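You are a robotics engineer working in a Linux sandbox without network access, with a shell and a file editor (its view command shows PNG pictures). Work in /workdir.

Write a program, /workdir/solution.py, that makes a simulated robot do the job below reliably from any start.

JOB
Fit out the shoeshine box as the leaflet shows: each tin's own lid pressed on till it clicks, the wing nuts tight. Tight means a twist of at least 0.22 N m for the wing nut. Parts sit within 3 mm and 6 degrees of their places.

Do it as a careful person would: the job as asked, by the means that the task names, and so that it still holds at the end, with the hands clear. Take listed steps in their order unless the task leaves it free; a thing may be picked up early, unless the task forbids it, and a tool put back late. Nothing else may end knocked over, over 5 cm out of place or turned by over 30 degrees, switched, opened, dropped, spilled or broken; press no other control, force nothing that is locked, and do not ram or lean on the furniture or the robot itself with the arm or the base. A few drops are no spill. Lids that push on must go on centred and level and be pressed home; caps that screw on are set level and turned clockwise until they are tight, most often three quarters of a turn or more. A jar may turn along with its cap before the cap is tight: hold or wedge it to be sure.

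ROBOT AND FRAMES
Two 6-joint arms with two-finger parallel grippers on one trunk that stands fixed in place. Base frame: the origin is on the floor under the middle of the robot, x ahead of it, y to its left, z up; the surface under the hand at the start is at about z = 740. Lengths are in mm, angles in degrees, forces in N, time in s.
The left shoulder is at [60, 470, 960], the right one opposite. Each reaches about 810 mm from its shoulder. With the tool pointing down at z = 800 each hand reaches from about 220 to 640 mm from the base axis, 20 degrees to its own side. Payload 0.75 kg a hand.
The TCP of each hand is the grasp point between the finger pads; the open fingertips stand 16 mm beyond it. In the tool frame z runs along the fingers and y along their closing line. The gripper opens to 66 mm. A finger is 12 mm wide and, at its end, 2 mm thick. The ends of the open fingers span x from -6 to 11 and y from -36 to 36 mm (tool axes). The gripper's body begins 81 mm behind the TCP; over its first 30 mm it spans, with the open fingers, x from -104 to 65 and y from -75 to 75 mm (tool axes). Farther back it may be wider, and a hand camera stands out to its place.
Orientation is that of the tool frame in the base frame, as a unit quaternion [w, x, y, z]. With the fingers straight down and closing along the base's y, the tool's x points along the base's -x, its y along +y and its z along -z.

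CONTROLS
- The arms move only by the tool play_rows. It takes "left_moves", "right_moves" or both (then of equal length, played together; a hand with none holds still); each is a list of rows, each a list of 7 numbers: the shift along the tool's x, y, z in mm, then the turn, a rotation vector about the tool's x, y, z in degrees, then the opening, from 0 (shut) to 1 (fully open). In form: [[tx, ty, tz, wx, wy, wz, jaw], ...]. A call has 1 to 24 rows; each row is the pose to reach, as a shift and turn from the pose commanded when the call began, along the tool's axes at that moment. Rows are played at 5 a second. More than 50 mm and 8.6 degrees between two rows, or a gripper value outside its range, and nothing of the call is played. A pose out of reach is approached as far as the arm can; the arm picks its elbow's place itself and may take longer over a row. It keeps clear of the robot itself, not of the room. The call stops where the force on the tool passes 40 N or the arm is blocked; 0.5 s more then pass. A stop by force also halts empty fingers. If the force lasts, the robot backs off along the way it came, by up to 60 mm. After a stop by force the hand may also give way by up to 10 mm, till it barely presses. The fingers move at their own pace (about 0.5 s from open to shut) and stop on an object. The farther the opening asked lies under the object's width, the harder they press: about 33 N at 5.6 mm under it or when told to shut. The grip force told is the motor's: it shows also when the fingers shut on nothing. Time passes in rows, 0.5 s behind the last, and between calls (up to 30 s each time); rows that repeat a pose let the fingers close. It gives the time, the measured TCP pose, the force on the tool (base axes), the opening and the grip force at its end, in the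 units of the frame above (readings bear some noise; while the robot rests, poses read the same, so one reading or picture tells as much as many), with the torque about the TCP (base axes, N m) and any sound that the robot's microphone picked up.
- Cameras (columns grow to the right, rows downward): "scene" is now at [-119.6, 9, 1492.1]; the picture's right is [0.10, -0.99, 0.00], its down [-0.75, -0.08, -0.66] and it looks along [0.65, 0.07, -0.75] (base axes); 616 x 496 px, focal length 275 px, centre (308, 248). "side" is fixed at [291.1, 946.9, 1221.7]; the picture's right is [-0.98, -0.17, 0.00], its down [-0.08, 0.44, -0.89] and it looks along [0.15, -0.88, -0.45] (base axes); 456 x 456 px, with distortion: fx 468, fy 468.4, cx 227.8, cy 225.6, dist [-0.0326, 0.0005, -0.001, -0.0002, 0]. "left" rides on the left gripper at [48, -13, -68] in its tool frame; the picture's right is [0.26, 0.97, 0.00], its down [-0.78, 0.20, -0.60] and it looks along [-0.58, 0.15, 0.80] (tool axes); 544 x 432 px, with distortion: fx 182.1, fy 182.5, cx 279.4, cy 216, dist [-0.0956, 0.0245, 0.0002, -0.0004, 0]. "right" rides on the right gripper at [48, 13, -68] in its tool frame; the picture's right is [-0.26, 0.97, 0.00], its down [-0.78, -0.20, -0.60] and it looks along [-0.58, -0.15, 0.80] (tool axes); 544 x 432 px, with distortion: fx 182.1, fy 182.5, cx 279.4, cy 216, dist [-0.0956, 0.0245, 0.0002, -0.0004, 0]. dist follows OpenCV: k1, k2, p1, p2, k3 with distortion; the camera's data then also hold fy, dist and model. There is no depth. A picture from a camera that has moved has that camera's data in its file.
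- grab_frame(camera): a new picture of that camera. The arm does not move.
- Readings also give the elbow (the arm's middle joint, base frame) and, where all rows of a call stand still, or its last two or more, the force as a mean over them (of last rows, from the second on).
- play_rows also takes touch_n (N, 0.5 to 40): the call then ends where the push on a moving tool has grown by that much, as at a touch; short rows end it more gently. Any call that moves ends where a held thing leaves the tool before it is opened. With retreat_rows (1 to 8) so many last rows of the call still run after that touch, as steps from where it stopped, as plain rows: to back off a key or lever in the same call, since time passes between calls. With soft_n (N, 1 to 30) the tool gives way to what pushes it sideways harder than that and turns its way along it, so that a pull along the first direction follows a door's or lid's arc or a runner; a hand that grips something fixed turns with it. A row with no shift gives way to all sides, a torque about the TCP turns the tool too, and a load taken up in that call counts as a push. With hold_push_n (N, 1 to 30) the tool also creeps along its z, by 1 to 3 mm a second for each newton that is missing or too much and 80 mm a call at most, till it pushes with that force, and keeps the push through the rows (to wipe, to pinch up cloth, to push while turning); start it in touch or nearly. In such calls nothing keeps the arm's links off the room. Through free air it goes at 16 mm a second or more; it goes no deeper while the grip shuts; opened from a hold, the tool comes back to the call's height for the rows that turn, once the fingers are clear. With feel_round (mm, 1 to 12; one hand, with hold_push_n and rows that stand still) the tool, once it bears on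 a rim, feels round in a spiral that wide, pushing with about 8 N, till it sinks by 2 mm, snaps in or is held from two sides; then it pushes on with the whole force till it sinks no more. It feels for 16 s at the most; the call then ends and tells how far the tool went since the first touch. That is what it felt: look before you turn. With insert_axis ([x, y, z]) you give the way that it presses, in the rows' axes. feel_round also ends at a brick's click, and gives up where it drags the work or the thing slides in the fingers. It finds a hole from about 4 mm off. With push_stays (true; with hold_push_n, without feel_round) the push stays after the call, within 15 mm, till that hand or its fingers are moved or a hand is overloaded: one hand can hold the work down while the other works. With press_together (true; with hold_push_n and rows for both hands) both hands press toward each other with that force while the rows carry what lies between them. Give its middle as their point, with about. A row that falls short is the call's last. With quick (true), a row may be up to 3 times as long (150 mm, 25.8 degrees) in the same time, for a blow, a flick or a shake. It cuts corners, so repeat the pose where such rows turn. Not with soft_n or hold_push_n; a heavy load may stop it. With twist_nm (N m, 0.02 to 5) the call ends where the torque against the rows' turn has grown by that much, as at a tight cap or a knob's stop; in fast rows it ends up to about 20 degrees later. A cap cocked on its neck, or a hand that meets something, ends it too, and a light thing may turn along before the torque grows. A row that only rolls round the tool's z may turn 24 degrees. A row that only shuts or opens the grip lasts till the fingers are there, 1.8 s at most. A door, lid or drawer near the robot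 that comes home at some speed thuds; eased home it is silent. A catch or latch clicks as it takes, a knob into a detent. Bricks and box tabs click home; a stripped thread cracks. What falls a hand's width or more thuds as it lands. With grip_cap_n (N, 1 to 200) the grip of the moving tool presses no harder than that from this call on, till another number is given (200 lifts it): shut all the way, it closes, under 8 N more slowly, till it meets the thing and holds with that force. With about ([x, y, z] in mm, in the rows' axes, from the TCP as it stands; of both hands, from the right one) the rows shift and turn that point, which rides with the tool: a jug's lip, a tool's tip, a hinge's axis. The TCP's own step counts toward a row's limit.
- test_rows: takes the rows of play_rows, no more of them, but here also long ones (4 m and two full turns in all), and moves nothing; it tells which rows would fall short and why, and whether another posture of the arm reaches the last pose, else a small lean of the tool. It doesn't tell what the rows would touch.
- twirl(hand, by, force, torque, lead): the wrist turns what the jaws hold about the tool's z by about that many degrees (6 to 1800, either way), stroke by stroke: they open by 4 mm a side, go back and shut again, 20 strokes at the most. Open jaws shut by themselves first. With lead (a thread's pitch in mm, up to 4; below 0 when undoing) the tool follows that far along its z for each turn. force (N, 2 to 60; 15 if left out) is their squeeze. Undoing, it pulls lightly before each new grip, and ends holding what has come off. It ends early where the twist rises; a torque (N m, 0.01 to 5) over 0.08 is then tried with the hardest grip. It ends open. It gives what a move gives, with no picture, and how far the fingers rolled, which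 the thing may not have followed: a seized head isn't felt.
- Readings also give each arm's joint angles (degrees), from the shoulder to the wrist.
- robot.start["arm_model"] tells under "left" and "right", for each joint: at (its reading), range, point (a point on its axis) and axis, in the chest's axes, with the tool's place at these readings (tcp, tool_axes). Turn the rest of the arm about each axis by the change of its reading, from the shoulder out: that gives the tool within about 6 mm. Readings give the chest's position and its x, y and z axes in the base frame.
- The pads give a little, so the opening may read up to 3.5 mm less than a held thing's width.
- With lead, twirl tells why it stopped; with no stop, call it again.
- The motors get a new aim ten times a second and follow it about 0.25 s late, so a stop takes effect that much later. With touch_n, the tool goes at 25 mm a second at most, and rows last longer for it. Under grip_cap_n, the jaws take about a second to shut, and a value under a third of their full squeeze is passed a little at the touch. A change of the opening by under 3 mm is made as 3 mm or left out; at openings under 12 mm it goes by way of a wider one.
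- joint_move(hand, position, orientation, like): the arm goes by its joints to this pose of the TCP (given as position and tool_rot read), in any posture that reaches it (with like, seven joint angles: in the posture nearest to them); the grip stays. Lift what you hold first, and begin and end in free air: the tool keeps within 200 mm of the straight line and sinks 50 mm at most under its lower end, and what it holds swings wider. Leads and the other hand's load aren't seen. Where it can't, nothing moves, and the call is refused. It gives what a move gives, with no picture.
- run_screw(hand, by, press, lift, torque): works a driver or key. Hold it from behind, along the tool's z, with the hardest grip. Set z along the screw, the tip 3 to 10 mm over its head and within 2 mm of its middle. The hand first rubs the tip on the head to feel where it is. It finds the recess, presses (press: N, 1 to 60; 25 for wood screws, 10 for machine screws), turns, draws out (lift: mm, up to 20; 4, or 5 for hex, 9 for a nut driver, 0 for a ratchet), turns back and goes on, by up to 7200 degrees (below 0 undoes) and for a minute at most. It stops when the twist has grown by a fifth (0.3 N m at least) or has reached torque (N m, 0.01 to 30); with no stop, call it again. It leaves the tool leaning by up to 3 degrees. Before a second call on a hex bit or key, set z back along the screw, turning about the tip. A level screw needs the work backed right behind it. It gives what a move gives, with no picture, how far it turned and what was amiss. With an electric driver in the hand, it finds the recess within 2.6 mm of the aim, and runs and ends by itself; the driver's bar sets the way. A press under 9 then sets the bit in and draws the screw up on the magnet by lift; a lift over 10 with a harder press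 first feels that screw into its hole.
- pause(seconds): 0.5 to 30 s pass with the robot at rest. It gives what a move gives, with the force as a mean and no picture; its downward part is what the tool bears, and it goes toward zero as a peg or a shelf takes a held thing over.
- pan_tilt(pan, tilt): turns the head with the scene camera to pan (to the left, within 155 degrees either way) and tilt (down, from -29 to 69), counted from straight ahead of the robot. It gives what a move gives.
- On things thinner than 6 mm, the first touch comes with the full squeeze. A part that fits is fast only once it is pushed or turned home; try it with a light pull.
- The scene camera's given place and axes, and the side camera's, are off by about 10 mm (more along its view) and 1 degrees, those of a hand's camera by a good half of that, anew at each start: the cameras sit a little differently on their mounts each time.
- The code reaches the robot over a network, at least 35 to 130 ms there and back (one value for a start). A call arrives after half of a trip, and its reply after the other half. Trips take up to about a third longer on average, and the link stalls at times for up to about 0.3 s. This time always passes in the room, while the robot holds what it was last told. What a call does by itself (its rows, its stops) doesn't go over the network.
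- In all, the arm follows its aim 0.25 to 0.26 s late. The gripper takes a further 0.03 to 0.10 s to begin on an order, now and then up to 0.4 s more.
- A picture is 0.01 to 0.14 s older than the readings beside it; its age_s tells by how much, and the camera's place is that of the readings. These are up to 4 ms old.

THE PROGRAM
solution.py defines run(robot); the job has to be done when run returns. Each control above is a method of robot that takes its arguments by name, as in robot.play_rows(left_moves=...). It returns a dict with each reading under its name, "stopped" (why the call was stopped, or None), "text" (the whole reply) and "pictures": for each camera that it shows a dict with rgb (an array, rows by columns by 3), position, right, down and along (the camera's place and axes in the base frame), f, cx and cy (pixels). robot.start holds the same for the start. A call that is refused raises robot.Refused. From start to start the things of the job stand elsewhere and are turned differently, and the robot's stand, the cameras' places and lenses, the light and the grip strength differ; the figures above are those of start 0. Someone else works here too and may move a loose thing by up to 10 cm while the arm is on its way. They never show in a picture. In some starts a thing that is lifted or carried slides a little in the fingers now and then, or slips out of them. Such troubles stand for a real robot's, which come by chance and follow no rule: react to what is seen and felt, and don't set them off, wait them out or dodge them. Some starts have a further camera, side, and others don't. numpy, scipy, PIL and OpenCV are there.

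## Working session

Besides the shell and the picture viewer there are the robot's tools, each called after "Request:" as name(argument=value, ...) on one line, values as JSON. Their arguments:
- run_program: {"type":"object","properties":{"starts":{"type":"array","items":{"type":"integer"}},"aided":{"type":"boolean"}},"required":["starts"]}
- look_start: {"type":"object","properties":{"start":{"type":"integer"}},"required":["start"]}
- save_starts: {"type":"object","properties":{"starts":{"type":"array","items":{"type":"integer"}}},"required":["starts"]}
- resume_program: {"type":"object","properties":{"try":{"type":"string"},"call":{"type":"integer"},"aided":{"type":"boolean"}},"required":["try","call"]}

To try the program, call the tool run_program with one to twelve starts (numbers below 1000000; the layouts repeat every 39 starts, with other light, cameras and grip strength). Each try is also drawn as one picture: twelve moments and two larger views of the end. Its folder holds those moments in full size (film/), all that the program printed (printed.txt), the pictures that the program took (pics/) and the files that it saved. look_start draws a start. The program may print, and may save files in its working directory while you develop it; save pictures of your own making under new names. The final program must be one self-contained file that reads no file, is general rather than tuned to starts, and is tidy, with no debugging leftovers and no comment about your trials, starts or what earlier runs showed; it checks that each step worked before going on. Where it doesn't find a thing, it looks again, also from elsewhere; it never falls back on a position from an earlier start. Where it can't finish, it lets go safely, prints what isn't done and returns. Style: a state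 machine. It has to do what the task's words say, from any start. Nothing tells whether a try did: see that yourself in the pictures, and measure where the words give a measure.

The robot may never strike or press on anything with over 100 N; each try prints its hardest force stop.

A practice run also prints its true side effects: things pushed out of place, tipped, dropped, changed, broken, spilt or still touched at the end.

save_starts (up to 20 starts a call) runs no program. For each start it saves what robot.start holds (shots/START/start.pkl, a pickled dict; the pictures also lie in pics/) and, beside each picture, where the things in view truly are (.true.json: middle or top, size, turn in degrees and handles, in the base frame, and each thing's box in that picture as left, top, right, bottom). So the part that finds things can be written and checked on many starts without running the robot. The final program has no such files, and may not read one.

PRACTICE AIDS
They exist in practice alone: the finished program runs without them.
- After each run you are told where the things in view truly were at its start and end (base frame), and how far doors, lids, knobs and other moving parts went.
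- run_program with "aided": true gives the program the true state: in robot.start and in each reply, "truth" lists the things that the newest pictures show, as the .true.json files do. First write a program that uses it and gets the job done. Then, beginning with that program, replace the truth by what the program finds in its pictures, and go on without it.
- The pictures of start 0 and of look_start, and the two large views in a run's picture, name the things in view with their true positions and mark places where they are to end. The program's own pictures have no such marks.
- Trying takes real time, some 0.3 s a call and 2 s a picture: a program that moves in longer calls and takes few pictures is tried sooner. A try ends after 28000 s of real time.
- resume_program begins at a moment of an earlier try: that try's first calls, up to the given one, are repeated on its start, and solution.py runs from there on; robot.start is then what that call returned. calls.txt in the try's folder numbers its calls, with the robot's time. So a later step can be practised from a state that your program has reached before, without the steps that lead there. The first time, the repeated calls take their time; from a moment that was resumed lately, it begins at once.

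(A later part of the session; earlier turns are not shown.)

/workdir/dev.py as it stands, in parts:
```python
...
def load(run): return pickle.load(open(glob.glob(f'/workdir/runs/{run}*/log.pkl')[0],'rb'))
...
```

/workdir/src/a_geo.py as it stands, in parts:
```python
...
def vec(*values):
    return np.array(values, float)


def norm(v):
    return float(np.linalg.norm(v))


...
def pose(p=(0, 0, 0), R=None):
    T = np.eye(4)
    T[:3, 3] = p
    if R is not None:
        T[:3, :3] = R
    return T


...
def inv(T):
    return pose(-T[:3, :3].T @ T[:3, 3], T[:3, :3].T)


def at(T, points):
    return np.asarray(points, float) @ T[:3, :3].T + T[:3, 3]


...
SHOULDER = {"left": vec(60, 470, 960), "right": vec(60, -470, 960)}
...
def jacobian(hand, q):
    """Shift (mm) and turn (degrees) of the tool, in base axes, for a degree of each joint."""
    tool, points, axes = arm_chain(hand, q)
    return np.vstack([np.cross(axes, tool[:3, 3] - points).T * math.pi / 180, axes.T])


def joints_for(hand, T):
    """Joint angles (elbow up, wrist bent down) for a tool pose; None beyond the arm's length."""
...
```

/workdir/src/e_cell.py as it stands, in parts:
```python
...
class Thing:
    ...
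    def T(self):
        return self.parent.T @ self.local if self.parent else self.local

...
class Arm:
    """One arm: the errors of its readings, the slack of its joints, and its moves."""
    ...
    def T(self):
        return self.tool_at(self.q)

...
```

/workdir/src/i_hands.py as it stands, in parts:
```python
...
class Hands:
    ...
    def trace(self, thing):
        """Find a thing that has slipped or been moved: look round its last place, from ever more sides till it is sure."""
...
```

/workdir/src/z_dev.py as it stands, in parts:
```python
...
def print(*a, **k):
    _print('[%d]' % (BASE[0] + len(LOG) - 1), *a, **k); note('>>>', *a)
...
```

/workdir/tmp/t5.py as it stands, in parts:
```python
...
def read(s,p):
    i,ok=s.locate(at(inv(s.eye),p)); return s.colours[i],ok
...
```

```bash
cd /workdir
ls runs | tail -14; grep "==\|>>>\|locate\|!!" runs/044_start191/trace.txt | cut -c1-260 | sed -n 1,80p
```

```text
043_start145
043_start146
044_start183
044_start184
044_start185
044_start186
044_start187
044_start188
044_start189
044_start190
044_start191
044_start192
044_start193
044_start194
== [0-21] t32 cpu26 SURVEY -> PLAN 
== [21-21] t32 cpu1 PLAN -> APPROACH footrest bar at (316.5 40.9 740.0) -> (545.0 435.0 740.0) left cost 0.0 lean 0 drop 0
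== [21-24] t65 cpu0 APPROACH -> PICK 
== [24-31] t71 cpu0 PICK -> SET_DOWN 
== [31-41] t87 cpu1 SET_DOWN -> LOOK_OVER (545.4 435.3 740.0) true [536.0, 441.0, 748.0] yaw 1.0 tilt 0
== [41-43] t90 cpu0 LOOK_OVER -> PLAN 
== [43-43] t90 cpu1 PLAN -> MOVE_BOX (540.7 23.0) -86 -> (420.0 40.0) -80 pull 1
== [43-68] t124 cpu1 MOVE_BOX -> LOOK_OVER (420.0 39.3) -79.5 true [414.0, 45.0, 815.0] yaw -79.0 tilt 0
== [68-71] t132 cpu0 LOOK_OVER -> PLAN 
== [71-71] t132 cpu1 PLAN -> PLAN 
== [71-71] t132 cpu0 PLAN -> APPROACH long divider at (526.0 -196.6 746.0) -> box right cost 2.2 lean 30 drop 0
== [71-73] t138 cpu0 APPROACH -> PICK 
== [73-79] t144 cpu0 PICK -> INSERT 
== [79-106] t186 cpu2 INSERT -> VERIFY 
== [106-107] t186 cpu0 VERIFY -> CHECK (0.5 0.0 0.0) true in box (-0.8 1.2 12.0) tilt 0
== [107-107] t186 cpu0 CHECK -> LOOK_OVER 
== [107-110] t193 cpu0 LOOK_OVER -> PLAN 
== [110-110] t193 cpu0 PLAN -> APPROACH short divider at (525.6 -238.7 746.0) -> box right cost 5.3 lean 40 drop 0
== [110-112] t199 cpu0 APPROACH -> PICK 
== [112-119] t205 cpu0 PICK -> INSERT 
== [119-146] t253 cpu3 INSERT -> VERIFY 
== [146-147] t253 cpu0 VERIFY -> CHECK (0.3 0.1 0.1) true in box (-46.7 0.9 12.0) tilt 0
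== [147-147] t253 cpu0 CHECK -> LOOK_OVER 
== [147-150] t261 cpu0 LOOK_OVER -> PLAN 
== [150-150] t261 cpu0 PLAN -> APPROACH short divider at (525.1 -280.7 746.0) -> box right cost 0.4 lean 10 drop 0
== [150-152] t265 cpu0 APPROACH -> PICK 
== [152-158] t270 cpu0 PICK -> INSERT 
== [158-186] t318 cpu2 INSERT -> VERIFY 
== [186-187] t318 cpu0 VERIFY -> CHECK (0.4 0.0 0.1) true in box (47.9 -0.1 12.0) tilt 0
== [187-187] t318 cpu0 CHECK -> LOOK_OVER 
== [187-190] t325 cpu0 LOOK_OVER -> PLAN 
== [190-190] t325 cpu6 PLAN -> APPROACH black tin at (409.7 304.7 740.0) -> box left cost 5.6 lean 15 drop 8
== [190-192] t334 cpu0 APPROACH -> PICK 
== [192-198] t340 cpu0 PICK -> INSERT 
[199]    !! play_rows stopped in row 5 (left hand): the held thing left the tool; the commanded pose is now the measured one ['stopped in row 5 (left hand): the held thing left the tool; the commanded pose is now the measured one']
>>> INSERT: a move was cut short: stopped in row 5 (left hand): the held thing left the tool; the commanded pose is now the measured one
== [198-199] t343 cpu1 INSERT -> RECOVER 
== [199-199] t343 cpu0 RECOVER -> LOOK_OVER 
== [199-201] t346 cpu0 LOOK_OVER -> PLAN missing ['black tin']
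== [201-201] t346 cpu0 PLAN -> TRACE 
[204]   locate black tin 2 merit 1.40 (409.6 305.6 750.6) tilt 0 yaw -15 (3, 3, 0.02, 0.02, 0.02, 0.02) cpu 2 true [([401.0, 311.0, 751.0], 0)]
== [201-204] t350 cpu3 TRACE -> LOOK_OVER 
== [204-206] t356 cpu0 LOOK_OVER -> PLAN 
== [206-206] t356 cpu5 PLAN -> APPROACH black tin at (409.5 305.4 740.0) -> box left cost 5.6 lean 15 drop 8
== [206-208] t365 cpu0 APPROACH -> PICK 
== [208-214] t371 cpu0 PICK -> INSERT 
== [214-230] t395 cpu2 INSERT -> VERIFY 
== [230-231] t395 cpu0 VERIFY -> CHECK (0.9 0.2 0.0) true in box (-96.1 -38.4 5.0) tilt 0
== [231-231] t395 cpu0 CHECK -> LOOK_OVER 
== [231-234] t402 cpu0 LOOK_OVER -> PLAN 
== [234-234] t402 cpu1 PLAN -> APPROACH brown tin at (440.2 539.1 740.0) -> box left cost 0.1 lean 5 drop 0
== [234-236] t406 cpu0 APPROACH -> PICK 
== [236-242] t412 cpu0 PICK -> INSERT 
[243]    !! play_rows stopped in row 22 (left hand): the held thing left the tool; the commanded pose is now the measured one ['stopped in row 22 (left hand): the held thing left the tool; the commanded pose is now the measured one']
>>> INSERT: a move was cut short: stopped in row 22 (left hand): the held thing left the tool; the commanded pose is now the measured one
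== [242-243] t418 cpu1 INSERT -> RECOVER 
== [243-243] t418 cpu0 RECOVER -> LOOK_OVER 
== [243-245] t423 cpu0 LOOK_OVER -> PLAN missing ['brown tin']
== [245-245] t423 cpu0 PLAN -> TRACE 
[248]   locate brown tin 2 merit 0.64 (522.4 -110.1 750.6) tilt 0 yaw -78 (3, 3, 0.02, 0.02, 0.02, 0.02) cpu 2 true [([431.0, 134.0, 763.0], 180)]
[250]   locate brown tin 3 merit 0.83 (444.9 72.8 764.2) tilt 123 yaw 119 (5, 5, 5, 10, 10, 10) cpu 12 true [([431.0, 134.0, 763.0], 180)]
[253]   locate brown tin 4 merit 0.82 (369.9 169.2 744.1) tilt 180 yaw 0 (5, 5, 5, 10, 10, 10) cpu 21 true [([431.0, 134.0, 763.0], 180)]
[256]   locate brown tin 5 merit 0.88 (366.0 160.8 745.3) tilt 180 yaw 0 (5, 5, 5, 10, 10, 10) cpu 22 true [([431.0, 134.0, 763.0], 180)]
[258]   locate brown tin 6 merit 0.86 (378.3 99.6 743.1) tilt 177 yaw -100 (5, 5, 5, 10, 10, 10) cpu 25 true [([431.0, 134.0, 763.0], 180)]
>>> TRACE: the brown tin is not to be seen
== [245-258] t508 cpu84 TRACE -> RECOVER 
== [258-258] t508 cpu0 RECOVER -> LOOK_OVER 
== [258-261] t540 cpu1 LOOK_OVER -> PLAN missing ['brown tin']
== [261-261] t540 cpu0 PLAN -> SEARCH 
[280]   locate brown tin 9 merit 0.66 (246.8 -126.2 767.6) tilt 90 yaw 178 (3, 3, 0.7, 2, 2, 5) cpu 17 true [([431.0, 134.0, 763.0], 180)]
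>>> SEARCH: a part is missing
== [261-280] t570 cpu20 SEARCH -> RECOVER missing ['brown tin']
== [280-280] t570 cpu0 RECOVER -> LOOK_OVER 
== [280-281] t570 cpu0 LOOK_OVER -> PLAN missing ['brown tin']
== [281-281] t570 cpu0 PLAN -> TRACE 
[284]   locate brown tin 2 merit 0.69 (234.6 -138.3 767.6) tilt 90 yaw 178 (3, 3, 0.7, 2, 2, 5) cpu 3 true [([431.0, 134.0, 763.0], 180)]
[286]   locate brown tin 3 merit 1.31 (294.9 47.0 821.1) tilt 121 yaw -170 (5, 5, 5, 10, 10, 10) cpu 8 true [([431.0, 134.0, 763.0], 180)]
[290]   locate brown tin 4 merit 0.90 (309.9 -8.1 827.5) tilt 114 yaw -170 (5, 5, 5, 10, 10, 10) cpu 15 true [([431.0, 134.0, 763.0], 180)]
[292]   locate brown tin 5 merit 0.69 (187.8 -302.8 761.4) tilt 100 yaw -3 (5, 5, 5, 10, 10, 10) cpu 17 true [([431.0, 134.0, 763.0], 180)]
[296]   locate brown tin 6 merit 0.71 (183.1 -300.4 769.8) tilt 60 yaw -31 (5, 5, 5, 10, 10, 10) cpu 19 true [([431.0, 134.0, 763.0], 180)]
```

```bash
cd /workdir && ls runs/044_start191/pics | sed -n 1,400p | awk -F_ '$1>=243 && $1<=260' | grep png | tr '\n' ' '; cat tmp/ov.py | head -40; cat tmp/mont.py
```

```text
245_left.png 249_left.png 251_left.png 253_left.png from dev import *
# ov.py RUN "calls" cols scale [kinds] : red = prior, green = fit
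run=sys.argv[1]; calls=eval(sys.argv[2]); cols=int(sys.argv[3]); s=float(sys.argv[4]); kinds=sys.argv[5].split(',') if len(sys.argv)>5 else None
base,items=pickle.load(open(glob.glob(f'/workdir/runs/{run}*/items.pkl')[0],'rb')); P=pics(run,base); ims=[]
for c in calls:
    v=pic(P[c]); im=canvas(v,s); box=None
    for it in items:
        if it['call']!=c or kinds is None or it['kind'] not in kinds: continue
        sc=[(SHAPES[k],T,0.3) for k,T in it['others']]+([(fingers_shape(round(max(0,it['arm'][0]))),it['arm'][1],0.7)] if it['arm'] else [])
        if os.environ.get('PRIOR','1')=='1': draw(im,v,SHAPES[it['kind']],it['T0'],sc,(0,0,255))
        if it['T'] is not None: draw(im,v,SHAPES[it['kind']],it['T'],sc,(0,255,0))
        box=v.project(at(it['T0'],SHAPES[it['kind']].middle[None]))[0]
    w=int(os.environ.get('CROP',0))
    if w and box is not None:
        u,vv=(box*s).astype(int); h=int(w*s); im=np.pad(im,((h,h),(h,h),(0,0)))[max(vv,0):max(vv,0)+2*h,max(u,0):max(u,0)+2*h]
    if 'scene' not in P[c]: im=flip(im)
    ims.append(label(im,c))
sheet(ims,cols)
import cv2,glob,numpy as np,sys
def mont(fs,out,cols=3,scale=1.0,rot=True,crop=None):
    ims=[]
    for f in fs:
        a=cv2.imread(f) if isinstance(f,str) else f
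        if rot and a.shape[1]==544: a=cv2.rotate(a,cv2.ROTATE_180)
        if crop: a=a[crop[1]:crop[3],crop[0]:crop[2]]
        a=cv2.resize(a,None,fx=scale,fy=scale,interpolation=cv2.INTER_CUBIC)
        if isinstance(f,str): cv2.putText(a,f.split('/')[-1][:-4],(3,16),0,0.55,(0,255,255),1)
        ims.append(a)
    h=max(a.shape[0] for a in ims); w=max(a.shape[1] for a in ims)
    ims=[cv2.copyMakeBorder(a,0,h-a.shape[0],0,w-a.shape[1],0) for a in ims]
    while len(ims)%cols: ims.append(ims[0]*0)
    cv2.imwrite(out,np.vstack([np.hstack(ims[i:i+cols]) for i in range(0,len(ims),cols)]))
if __name__=='__main__':
    run=sys.argv[1]; ids=sys.argv[2].split(',')
    fs=[]
    allf=sorted(glob.glob(f'runs/{run}*/pics/*.png'),key=lambda f:int(f.split('/')[-1].split('_')[0]))
    for i in ids:
        a,b=(i.split('-')+[i])[:2]
        fs+=[f for f in allf if int(a)<=int(f.split('/')[-1].split('_')[0])<=int(b)]
    mont(fs,'tmp/a.png',int(sys.argv[3]) if len(sys.argv)>3 else 3,float(sys.argv[4]) if len(sys.argv)>4 else 1,crop=eval(sys.argv[5]) if len(sys.argv)>5 else None)
```

```bash
cd /workdir && ./py tmp/ov.py 044_start191 "[248,250,253,256]" 2 1.3
```

```text
(no output)
```

View /workdir/tmp/a.png

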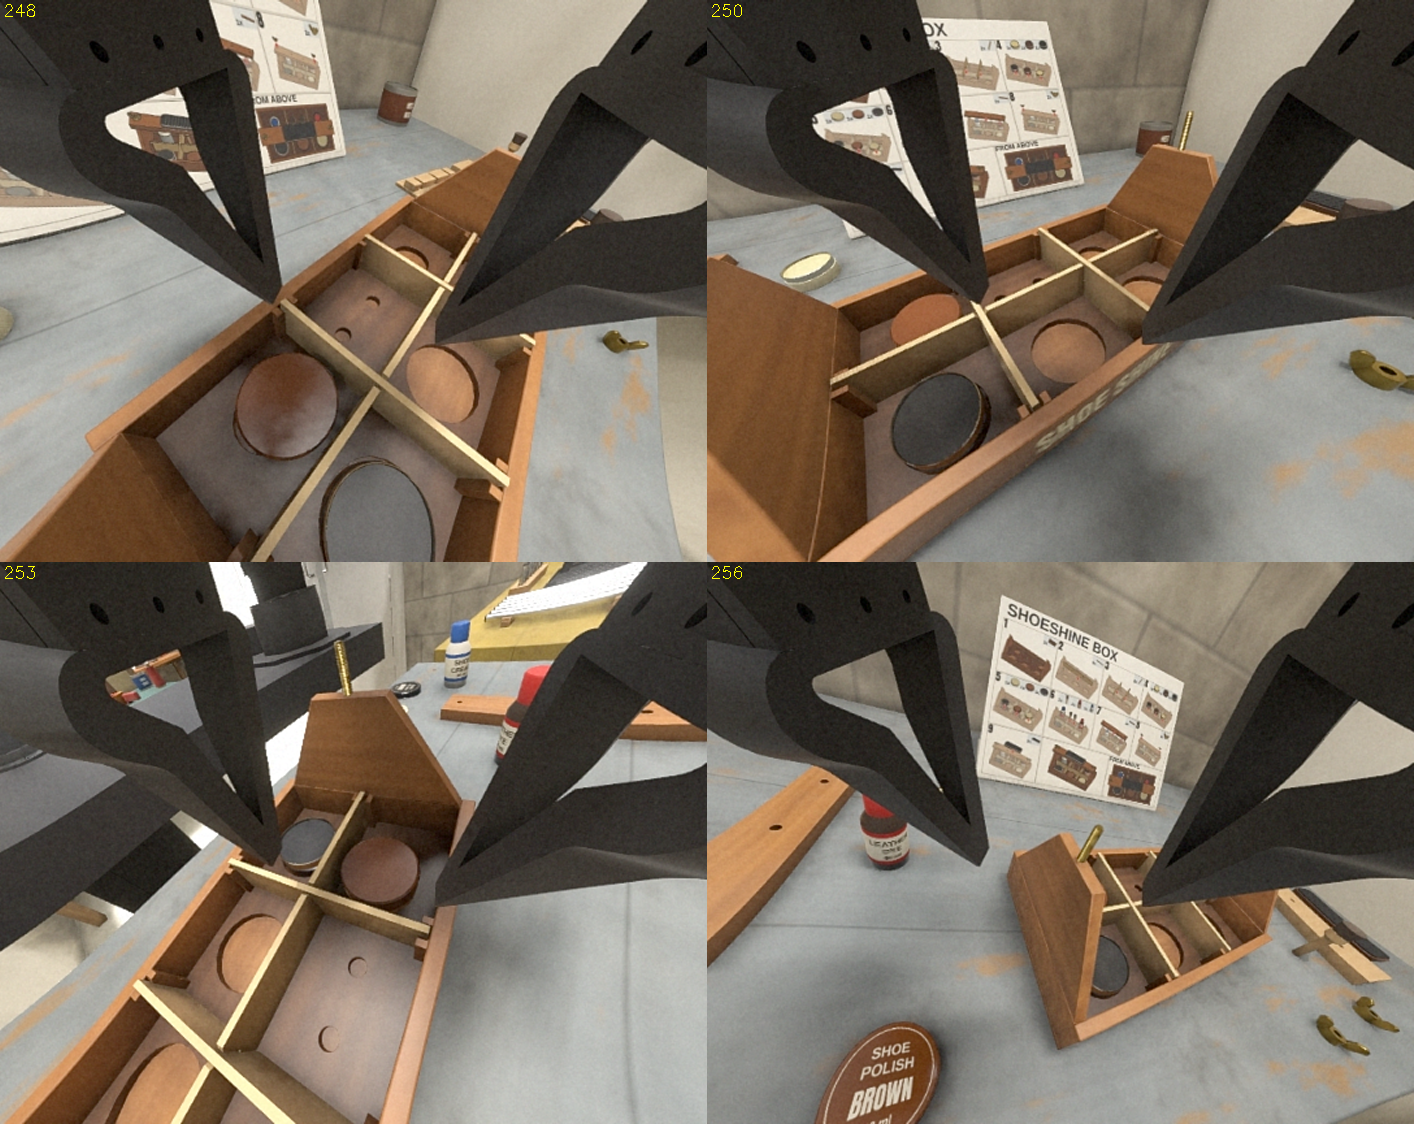

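```bash
cd /workdir && grep "==\|>>>\|locate\|!!" runs/044_start194/trace.txt | cut -c1-250 | sed -n 1,24p; cat tmp/cl.py; cat tmp/ed.py
```

```text
== [0-21] t32 cpu28 SURVEY -> PLAN 
== [21-21] t32 cpu1 PLAN -> APPROACH blue-capped bottle at (387.2 216.7 740.0) -> (395.0 255.0 740.0) left cost 0.0 lean 0 drop 0
== [21-23] t65 cpu0 APPROACH -> PICK 
== [23-30] t71 cpu0 PICK -> SET_DOWN 
== [30-39] t79 cpu0 SET_DOWN -> LOOK_OVER (396.1 254.5 740.0) true [398.0, 251.0, 784.0] yaw 178.0 tilt 0
== [39-41] t83 cpu0 LOOK_OVER -> PLAN 
== [41-41] t83 cpu1 PLAN -> APPROACH black tin at (489.1 183.7 740.0) -> (530.0 285.0 740.0) left cost 0.0 lean 0 drop 0
== [41-43] t89 cpu0 APPROACH -> PICK 
== [43-50] t96 cpu0 PICK -> SET_DOWN 
== [50-59] t104 cpu0 SET_DOWN -> LOOK_OVER (530.6 284.8 740.0) true [533.0, 280.0, 751.0] yaw 26.0 tilt 0
== [59-61] t108 cpu0 LOOK_OVER -> PLAN 
== [61-61] t108 cpu1 PLAN -> MOVE_BOX (523.1 13.0) 13 -> (450.0 30.0) -80 pull 13
[83]    !! play_rows stopped in row 8 (right hand): the force on the tool passed its limit at 40 N (the readings are from after the stop); the commanded pose is now the measured one ['stopped in row 8 (right hand): the force on the tool passed its li
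== [61-88] t146 cpu2 MOVE_BOX -> LOOK_OVER (450.0 30.0) -80.0 true [446.0, -13.0, 824.0] yaw 11.0 tilt 3
== [88-93] t158 cpu4 LOOK_OVER -> PLAN 
== [93-93] t158 cpu1 PLAN -> MOVE_BOX (446.7 -10.9) 12 -> (450.0 30.0) -80 pull 1
>>> MOVE_BOX: the left hand has no proper hold
== [93-101] t176 cpu2 MOVE_BOX -> RECOVER (446.7 -10.9) 12.0 true [442.0, -6.0, 825.0] yaw 15.0 tilt 3
== [101-103] t179 cpu0 RECOVER -> LOOK_OVER 
== [103-106] t186 cpu1 LOOK_OVER -> PLAN 
== [106-106] t186 cpu1 PLAN -> MOVE_BOX (442.1 -1.2) 17 -> (450.0 30.0) -80 pull 1
>>> MOVE_BOX: the left hand has no proper hold
== [106-114] t201 cpu2 MOVE_BOX -> RECOVER (442.1 -1.2) 16.6 true [440.0, 0.0, 825.0] yaw 18.0 tilt 3
== [114-116] t204 cpu0 RECOVER -> LOOK_OVER 
from dev import *
L=load(sys.argv[1]); base=int(sys.argv[4]) if len(sys.argv)>4 else 0
for i in range(int(sys.argv[2]),int(sys.argv[3])+1):
    n,k,o=L[i-base]
    hs=[h for h in('left','right') if h+'_moves' in k]
    if not hs: print(i,n,k); continue
    for h in hs:
        r=np.array(k[h+'_moves']); print(i,h[0],len(r),r[-1],'pos',np.array(o[h+'_position']),'F',np.array(o[h+'_wrist_force']),'w',o[h+'_gripper_width'],'t%.1f'%o['clock'],{a:b for a,b in k.items() if 'moves' not in a and a!='insert_axis'} or '',(o['stopped'] or '')[:40],o.get('heard',''))
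def sub(path, a, b):
    path='/workdir/src/'+path if '/' not in path else '/workdir/'+path
    s=open(path).read(); assert s.count(a)>=1, (path,a[:80]); open(path,'w').write(s.replace(a,b,1))
def cut(path, a, b, new):
    """replace from the start of a up to (not including) b"""
    path='/workdir/src/'+path if '/' not in path else '/workdir/'+path
    s=open(path).read(); i=s.index(a); j=s.index(b,i+1) if b else len(s); open(path,'w').write(s[:i]+new+s[j:])
```

```bash
cd /workdir && ./py tmp/cl.py 044_start194 61 88 | cut -c1-220; ./py tmp/ov.py 044_start194 "[79,81,86,88]" 2 1.2 box
```

```text
61 grab_frame {'camera': 'scene'}
62 l 24 [-157.26 -497.32  126.82   12.77  -17.49   49.05    0.45] pos [404.3  26.2 950. ] F [-6.3  6.9 -1.2] w 29.9 t114.8   
63 l 2 [-11.61 -51.91  28.17   1.76  -1.99   3.5    0.45] pos [375.6 -21.8 929.4] F [-5.8  8.  -0.1] w 29.9 t115.8   
64 grab_frame {'camera': 'left'}
65 l 3 [ 9.27  2.16 18.92 -0.39  0.53  0.34  0.45] pos [378.6 -25.  914.8] F [ 0.  -1.7  4.3] w 29.9 t117.2   
66 grab_frame {'camera': 'left'}
67 l 4 [ 9.49  0.13 20.21  0.19  0.   -0.21  0.45] pos [377.4 -22.7 893.1] F [ 0.8 -1.2  3. ] w 29.9 t118.7   
68 l 1 [-4.47 -0.98 -1.71  0.09 -0.65  0.06  0.45] pos [378.  -24.  890.9] F [-1.5  2.8  2.2] w 29.9 t119.5   
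69 l 1 [ -2.5   -1.25 -13.43   0.08  -0.65   0.11   0.45] pos [377.3 -23.  890.1] F [  6.9 -10.   -1.7] w 29.9 t120.2   
70 l 1 [ 0.3   0.35  0.69 -0.05  0.06  0.01  0.  ] pos [376.4 -22.6 890.5] F [  7.3 -11.7   0.1] w 5.1 t121.0   
71 l 13 [  4.62 -54.78 -44.54   8.97   2.49   1.86   0.  ] pos [328.6 -32.3 926.1] F [ 10.1 -11.5  -4.3] w 5.3 t124.2   
72 grab_frame {'camera': 'scene'}
73 grab_frame {'camera': 'left'}
74 r 24 [-377.74  486.92  129.    -20.16  -46.79  -33.5     0.45] pos [626.4 -37.  942.6] F [-10.1  -7.4  -1.3] w 29.9 t130.3   
75 r 2 [ 2.67 46.71 34.99 -3.03 -4.66 -1.4   0.45] pos [615.3  18.8 920.3] F [-11.6  -8.8   0.8] w 29.9 t131.3   
76 grab_frame {'camera': 'right'}
77 r 3 [21.56 -6.51 10.71  0.17  1.04  0.13  0.45] pos [619.4  12.4 902.8] F [-0.2 -0.1  2.7] w 29.9 t132.6   
78 grab_frame {'camera': 'right'}
79 r 5 [19.11  6.04 13.09 -0.46  0.28 -0.05  0.45] pos [615.5  15.8 878.2] F [0.8 0.  2.4] w 29.9 t134.5   
80 r 1 [-23.69   2.5  -15.12  -0.06  -2.14   0.02   0.45] pos [614.7  15.3 878.7] F [11.1  8.5 -4.5] w 29.9 t135.3   
81 r 1 [-4.91  0.97 -1.58 -0.06 -0.38 -0.09  0.45] pos [614.4  15.6 880.5] F [ 4.5  3.2 -4.9] w 29.9 t136.1   
82 r 1 [ 1.3  -0.42  0.4  -0.03  0.1  -0.07  0.  ] pos [613.7  16.5 880.9] F [10.1  9.1 -0.1] w 5.1 t137.3   
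83 l 24 [ 94.93  76.26 -59.41 -10.53  -2.87  -5.59   0.  ] pos [311.5 -34.1 931.5] F [-0.7  0.3 -1.3] w 5.9 t139.5  stopped in row 8 (right hand): the force 
83 r 24 [  17.97  -46.93 -110.78    5.63    4.54    0.08    0.  ] pos [603.7  11.8 882. ] F [-6.  -4.7 -0.7] w 5.3 t139.5  stopped in row 8 (right hand): the force 
84 l 1 [0.   0.   0.   0.   0.   0.   0.45] pos [311.7 -33.9 931.1] F [-1.1  2.4 -0.3] w 29.7 t141.3   
84 r 1 [0.   0.   0.   0.   0.   0.   0.45] pos [603.8  11.5 881.9] F [ 0.4  1.  -0.1] w 30.1 t141.3   
85 l 5 [-17.86  -1.89 -46.69   0.05  -0.93   0.67   0.45] pos [313.2 -32.3 965.8] F [ 0.5 -1.6 -4.6] w 29.7 t142.9   
86 grab_frame {'camera': 'left'}
87 r 6 [-44.36  -0.04 -33.3    0.08  -1.18  -0.05   0.45] pos [603.8  11.3 918.8] F [ 3.1  2.2 -4.9] w 30.1 t145.5   
88 grab_frame {'camera': 'right'}Traceback (most recent call last):
  File "/workdir/tmp/ov.py", line 6, in <module>
    v=pic(P[c]); im=canvas(v,s); box=None
          ~^^^
KeyError: 79
```

View /workdir/tmp/a.png

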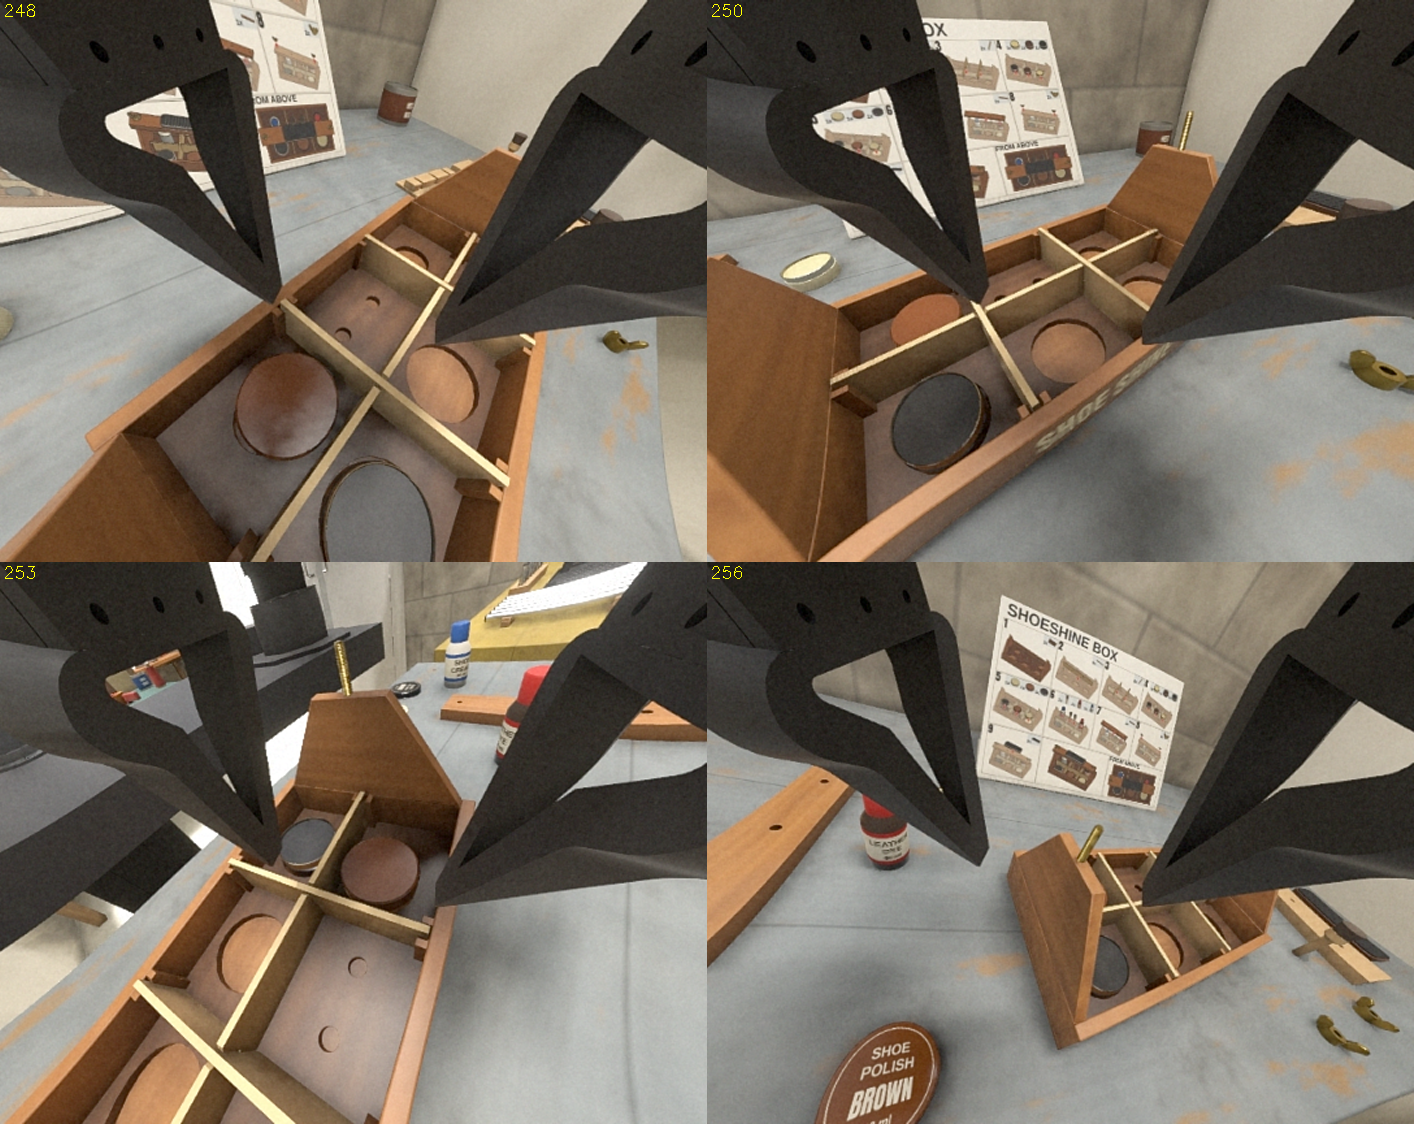

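```bash
cd /workdir && cat > tmp/h5.py <<'E'
from dev import *
import re
for d in sorted(glob.glob('/workdir/runs/0[34]*')):
    f=d+'/trace.txt'
    if not os.path.exists(f): continue
    for m in re.finditer(r'== \[(\d+)-(\d+)\] .* MOVE_BOX -> ',open(f).read()):
        run=os.path.basename(d)
        try: L=load(run)
        except Exception: break
        a,b=int(m[1]),int(m[2])
        if len(L)<=b: break
        for i in range(a,b):
            n,k,o=L[i]
            if 'left_moves' in k and 'right_moves' in k and len(k['left_moves'])>3:
                p=L[i-1][2]; s=''
                for h in('left','right'):
                    w,x,y,z=p[h+'_tool_rot']; T=pose(p[h+'_position'],Rotation.from_quat([x,y,z,w]).as_matrix()); q=joints_for(h,T)
                    J=jacobian(h,q); r=norm((at(T,(0,0,-100))-SHOULDER[h])[:2])/100
                    tau=np.radians(vec(0.13,0.16*r,0.35,0.12,0.17,0.12))*Arm.STIFFNESS
                    A=np.linalg.inv(J.T); A=A[:3]
                    F=max(norm(A@(tau*np.array(sg)))for sg in itertools.product((1,-1),repeat=6))
                    s+=' %s q2 %.0f reach %.0f F %.1f'%(h[0],q[2],norm((T[:3,3]-SHOULDER[h])[:2]),F*1000)
                print(run,s,(o['stopped'] or '')[:30]); break
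        break
E
sed -n '/^def jacobian/,/^def /p' src/a_geo.py; ./py tmp/h5.py
```

```text
def jacobian(hand, q):
    """Shift (mm) and turn (degrees) of the tool, in base axes, for a degree of each joint."""
    tool, points, axes = arm_chain(hand, q)
    return np.vstack([np.cross(axes, tool[:3, 3] - points).T * math.pi / 180, axes.T])


def joints_for(hand, T):
033_start36  l q2 72 reach 510 F 1345.1 r q2 63 reach 543 F 1583.5 
033_start40  l q2 43 reach 722 F 2778.3 r q2 97 reach 437 F 947.3 
033_start45  l q2 62 reach 534 F 1600.5 r q2 70 reach 517 F 1382.6 
035_start117  l q2 66 reach 581 F 1549.1 r q2 63 reach 538 F 1580.5 
035_start118  l q2 42 reach 723 F 2874.1 r q2 98 reach 434 F 939.2 
035_start120  l q2 72 reach 514 F 1353.3 r q2 68 reach 552 F 1461.2 
035_start121  l q2 69 reach 630 F 1514.2 r q2 42 reach 726 F 2900.5 stopped in row 6 (right hand):
035_start122  l q2 61 reach 593 F 1680.0 r q2 55 reach 678 F 1986.2 
035_start123  l q2 63 reach 532 F 1564.3 r q2 70 reach 518 F 1392.8 
035_start124  l q2 64 reach 568 F 1576.3 r q2 46 reach 733 F 2559.9 
035_start126  l q2 63 reach 583 F 1610.1 r q2 67 reach 565 F 1506.6 
035_start127  l q2 79 reach 558 F 1257.3 r q2 41 reach 738 F 3024.1 stopped in row 7 (right hand):
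035_start128  l q2 64 reach 550 F 1558.9 r q2 60 reach 586 F 1722.2 
036_start129  l q2 41 reach 723 F 2985.4 r q2 67 reach 540 F 1490.3 
036_start130  l q2 60 reach 615 F 1735.0 r q2 65 reach 584 F 1568.7 
036_start131  l q2 84 reach 528 F 1161.8 r q2 42 reach 732 F 2892.6 
038_start132  l q2 58 reach 608 F 1801.6 r q2 54 reach 673 F 2047.2 
038_start133  l q2 69 reach 512 F 1402.8 r q2 62 reach 573 F 1636.3 
038_start134  l q2 61 reach 585 F 1685.6 r q2 60 reach 658 F 1794.0 
038_start135  l q2 61 reach 631 F 1723.1 r q2 45 reach 737 F 2682.3 stopped in row 7 (right hand):
038_start136  l q2 63 reach 577 F 1611.8 r q2 59 reach 623 F 1778.9 
038_start137  l q2 41 reach 724 F 2986.0 r q2 58 reach 668 F 1888.7 
038_start138  l q2 66 reach 591 F 1541.3 r q2 58 reach 650 F 1871.4 
038_start139  l q2 69 reach 538 F 1425.4 r q2 64 reach 576 F 1590.8 
038_start140  l q2 61 reach 606 F 1709.3 r q2 64 reach 623 F 1631.7 
038_start141  l q2 61 reach 643 F 1741.2 r q2 64 reach 566 F 1586.9 
038_start142  l q2 61 reach 569 F 1658.7 r q2 62 reach 633 F 1708.3 
038_start143  l q2 65 reach 561 F 1537.5 r q2 66 reach 538 F 1502.2 
043_start144  l q2 66 reach 585 F 1551.8 r q2 66 reach 550 F 1520.2 
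043_start145  l q2 63 reach 616 F 1666.5 r q2 68 reach 537 F 1458.2 
044_start183  l q2 66 reach 586 F 1556.9 r q2 66 reach 550 F 1523.9 
044_start184  l q2 63 reach 616 F 1646.3 r q2 68 reach 536 F 1453.1 
044_start185  l q2 86 reach 468 F 1089.7 r q2 61 reach 547 F 1658.5 
044_start186  l q2 66 reach 562 F 1529.1 r q2 64 reach 532 F 1562.4 
044_start187  l q2 58 reach 617 F 1825.6 r q2 62 reach 587 F 1672.7 
044_start188  l q2 67 reach 584 F 1525.7 r q2 64 reach 604 F 1618.1 
044_start189  l q2 63 reach 599 F 1642.3 r q2 56 reach 663 F 1946.7 
044_start190  l q2 59 reach 627 F 1797.4 r q2 73 reach 507 F 1326.6 
044_start191  l q2 67 reach 549 F 1488.1 r q2 63 reach 596 F 1642.7 
044_start192  l q2 72 reach 509 F 1345.6 r q2 64 reach 541 F 1569.8 
044_start193  l q2 46 reach 736 F 2550.9 r q2 65 reach 580 F 1562.4 
044_start194  l q2 71 reach 569 F 1411.4 r q2 45 reach 737 F 2628.7 stopped in row 8 (right hand):
```

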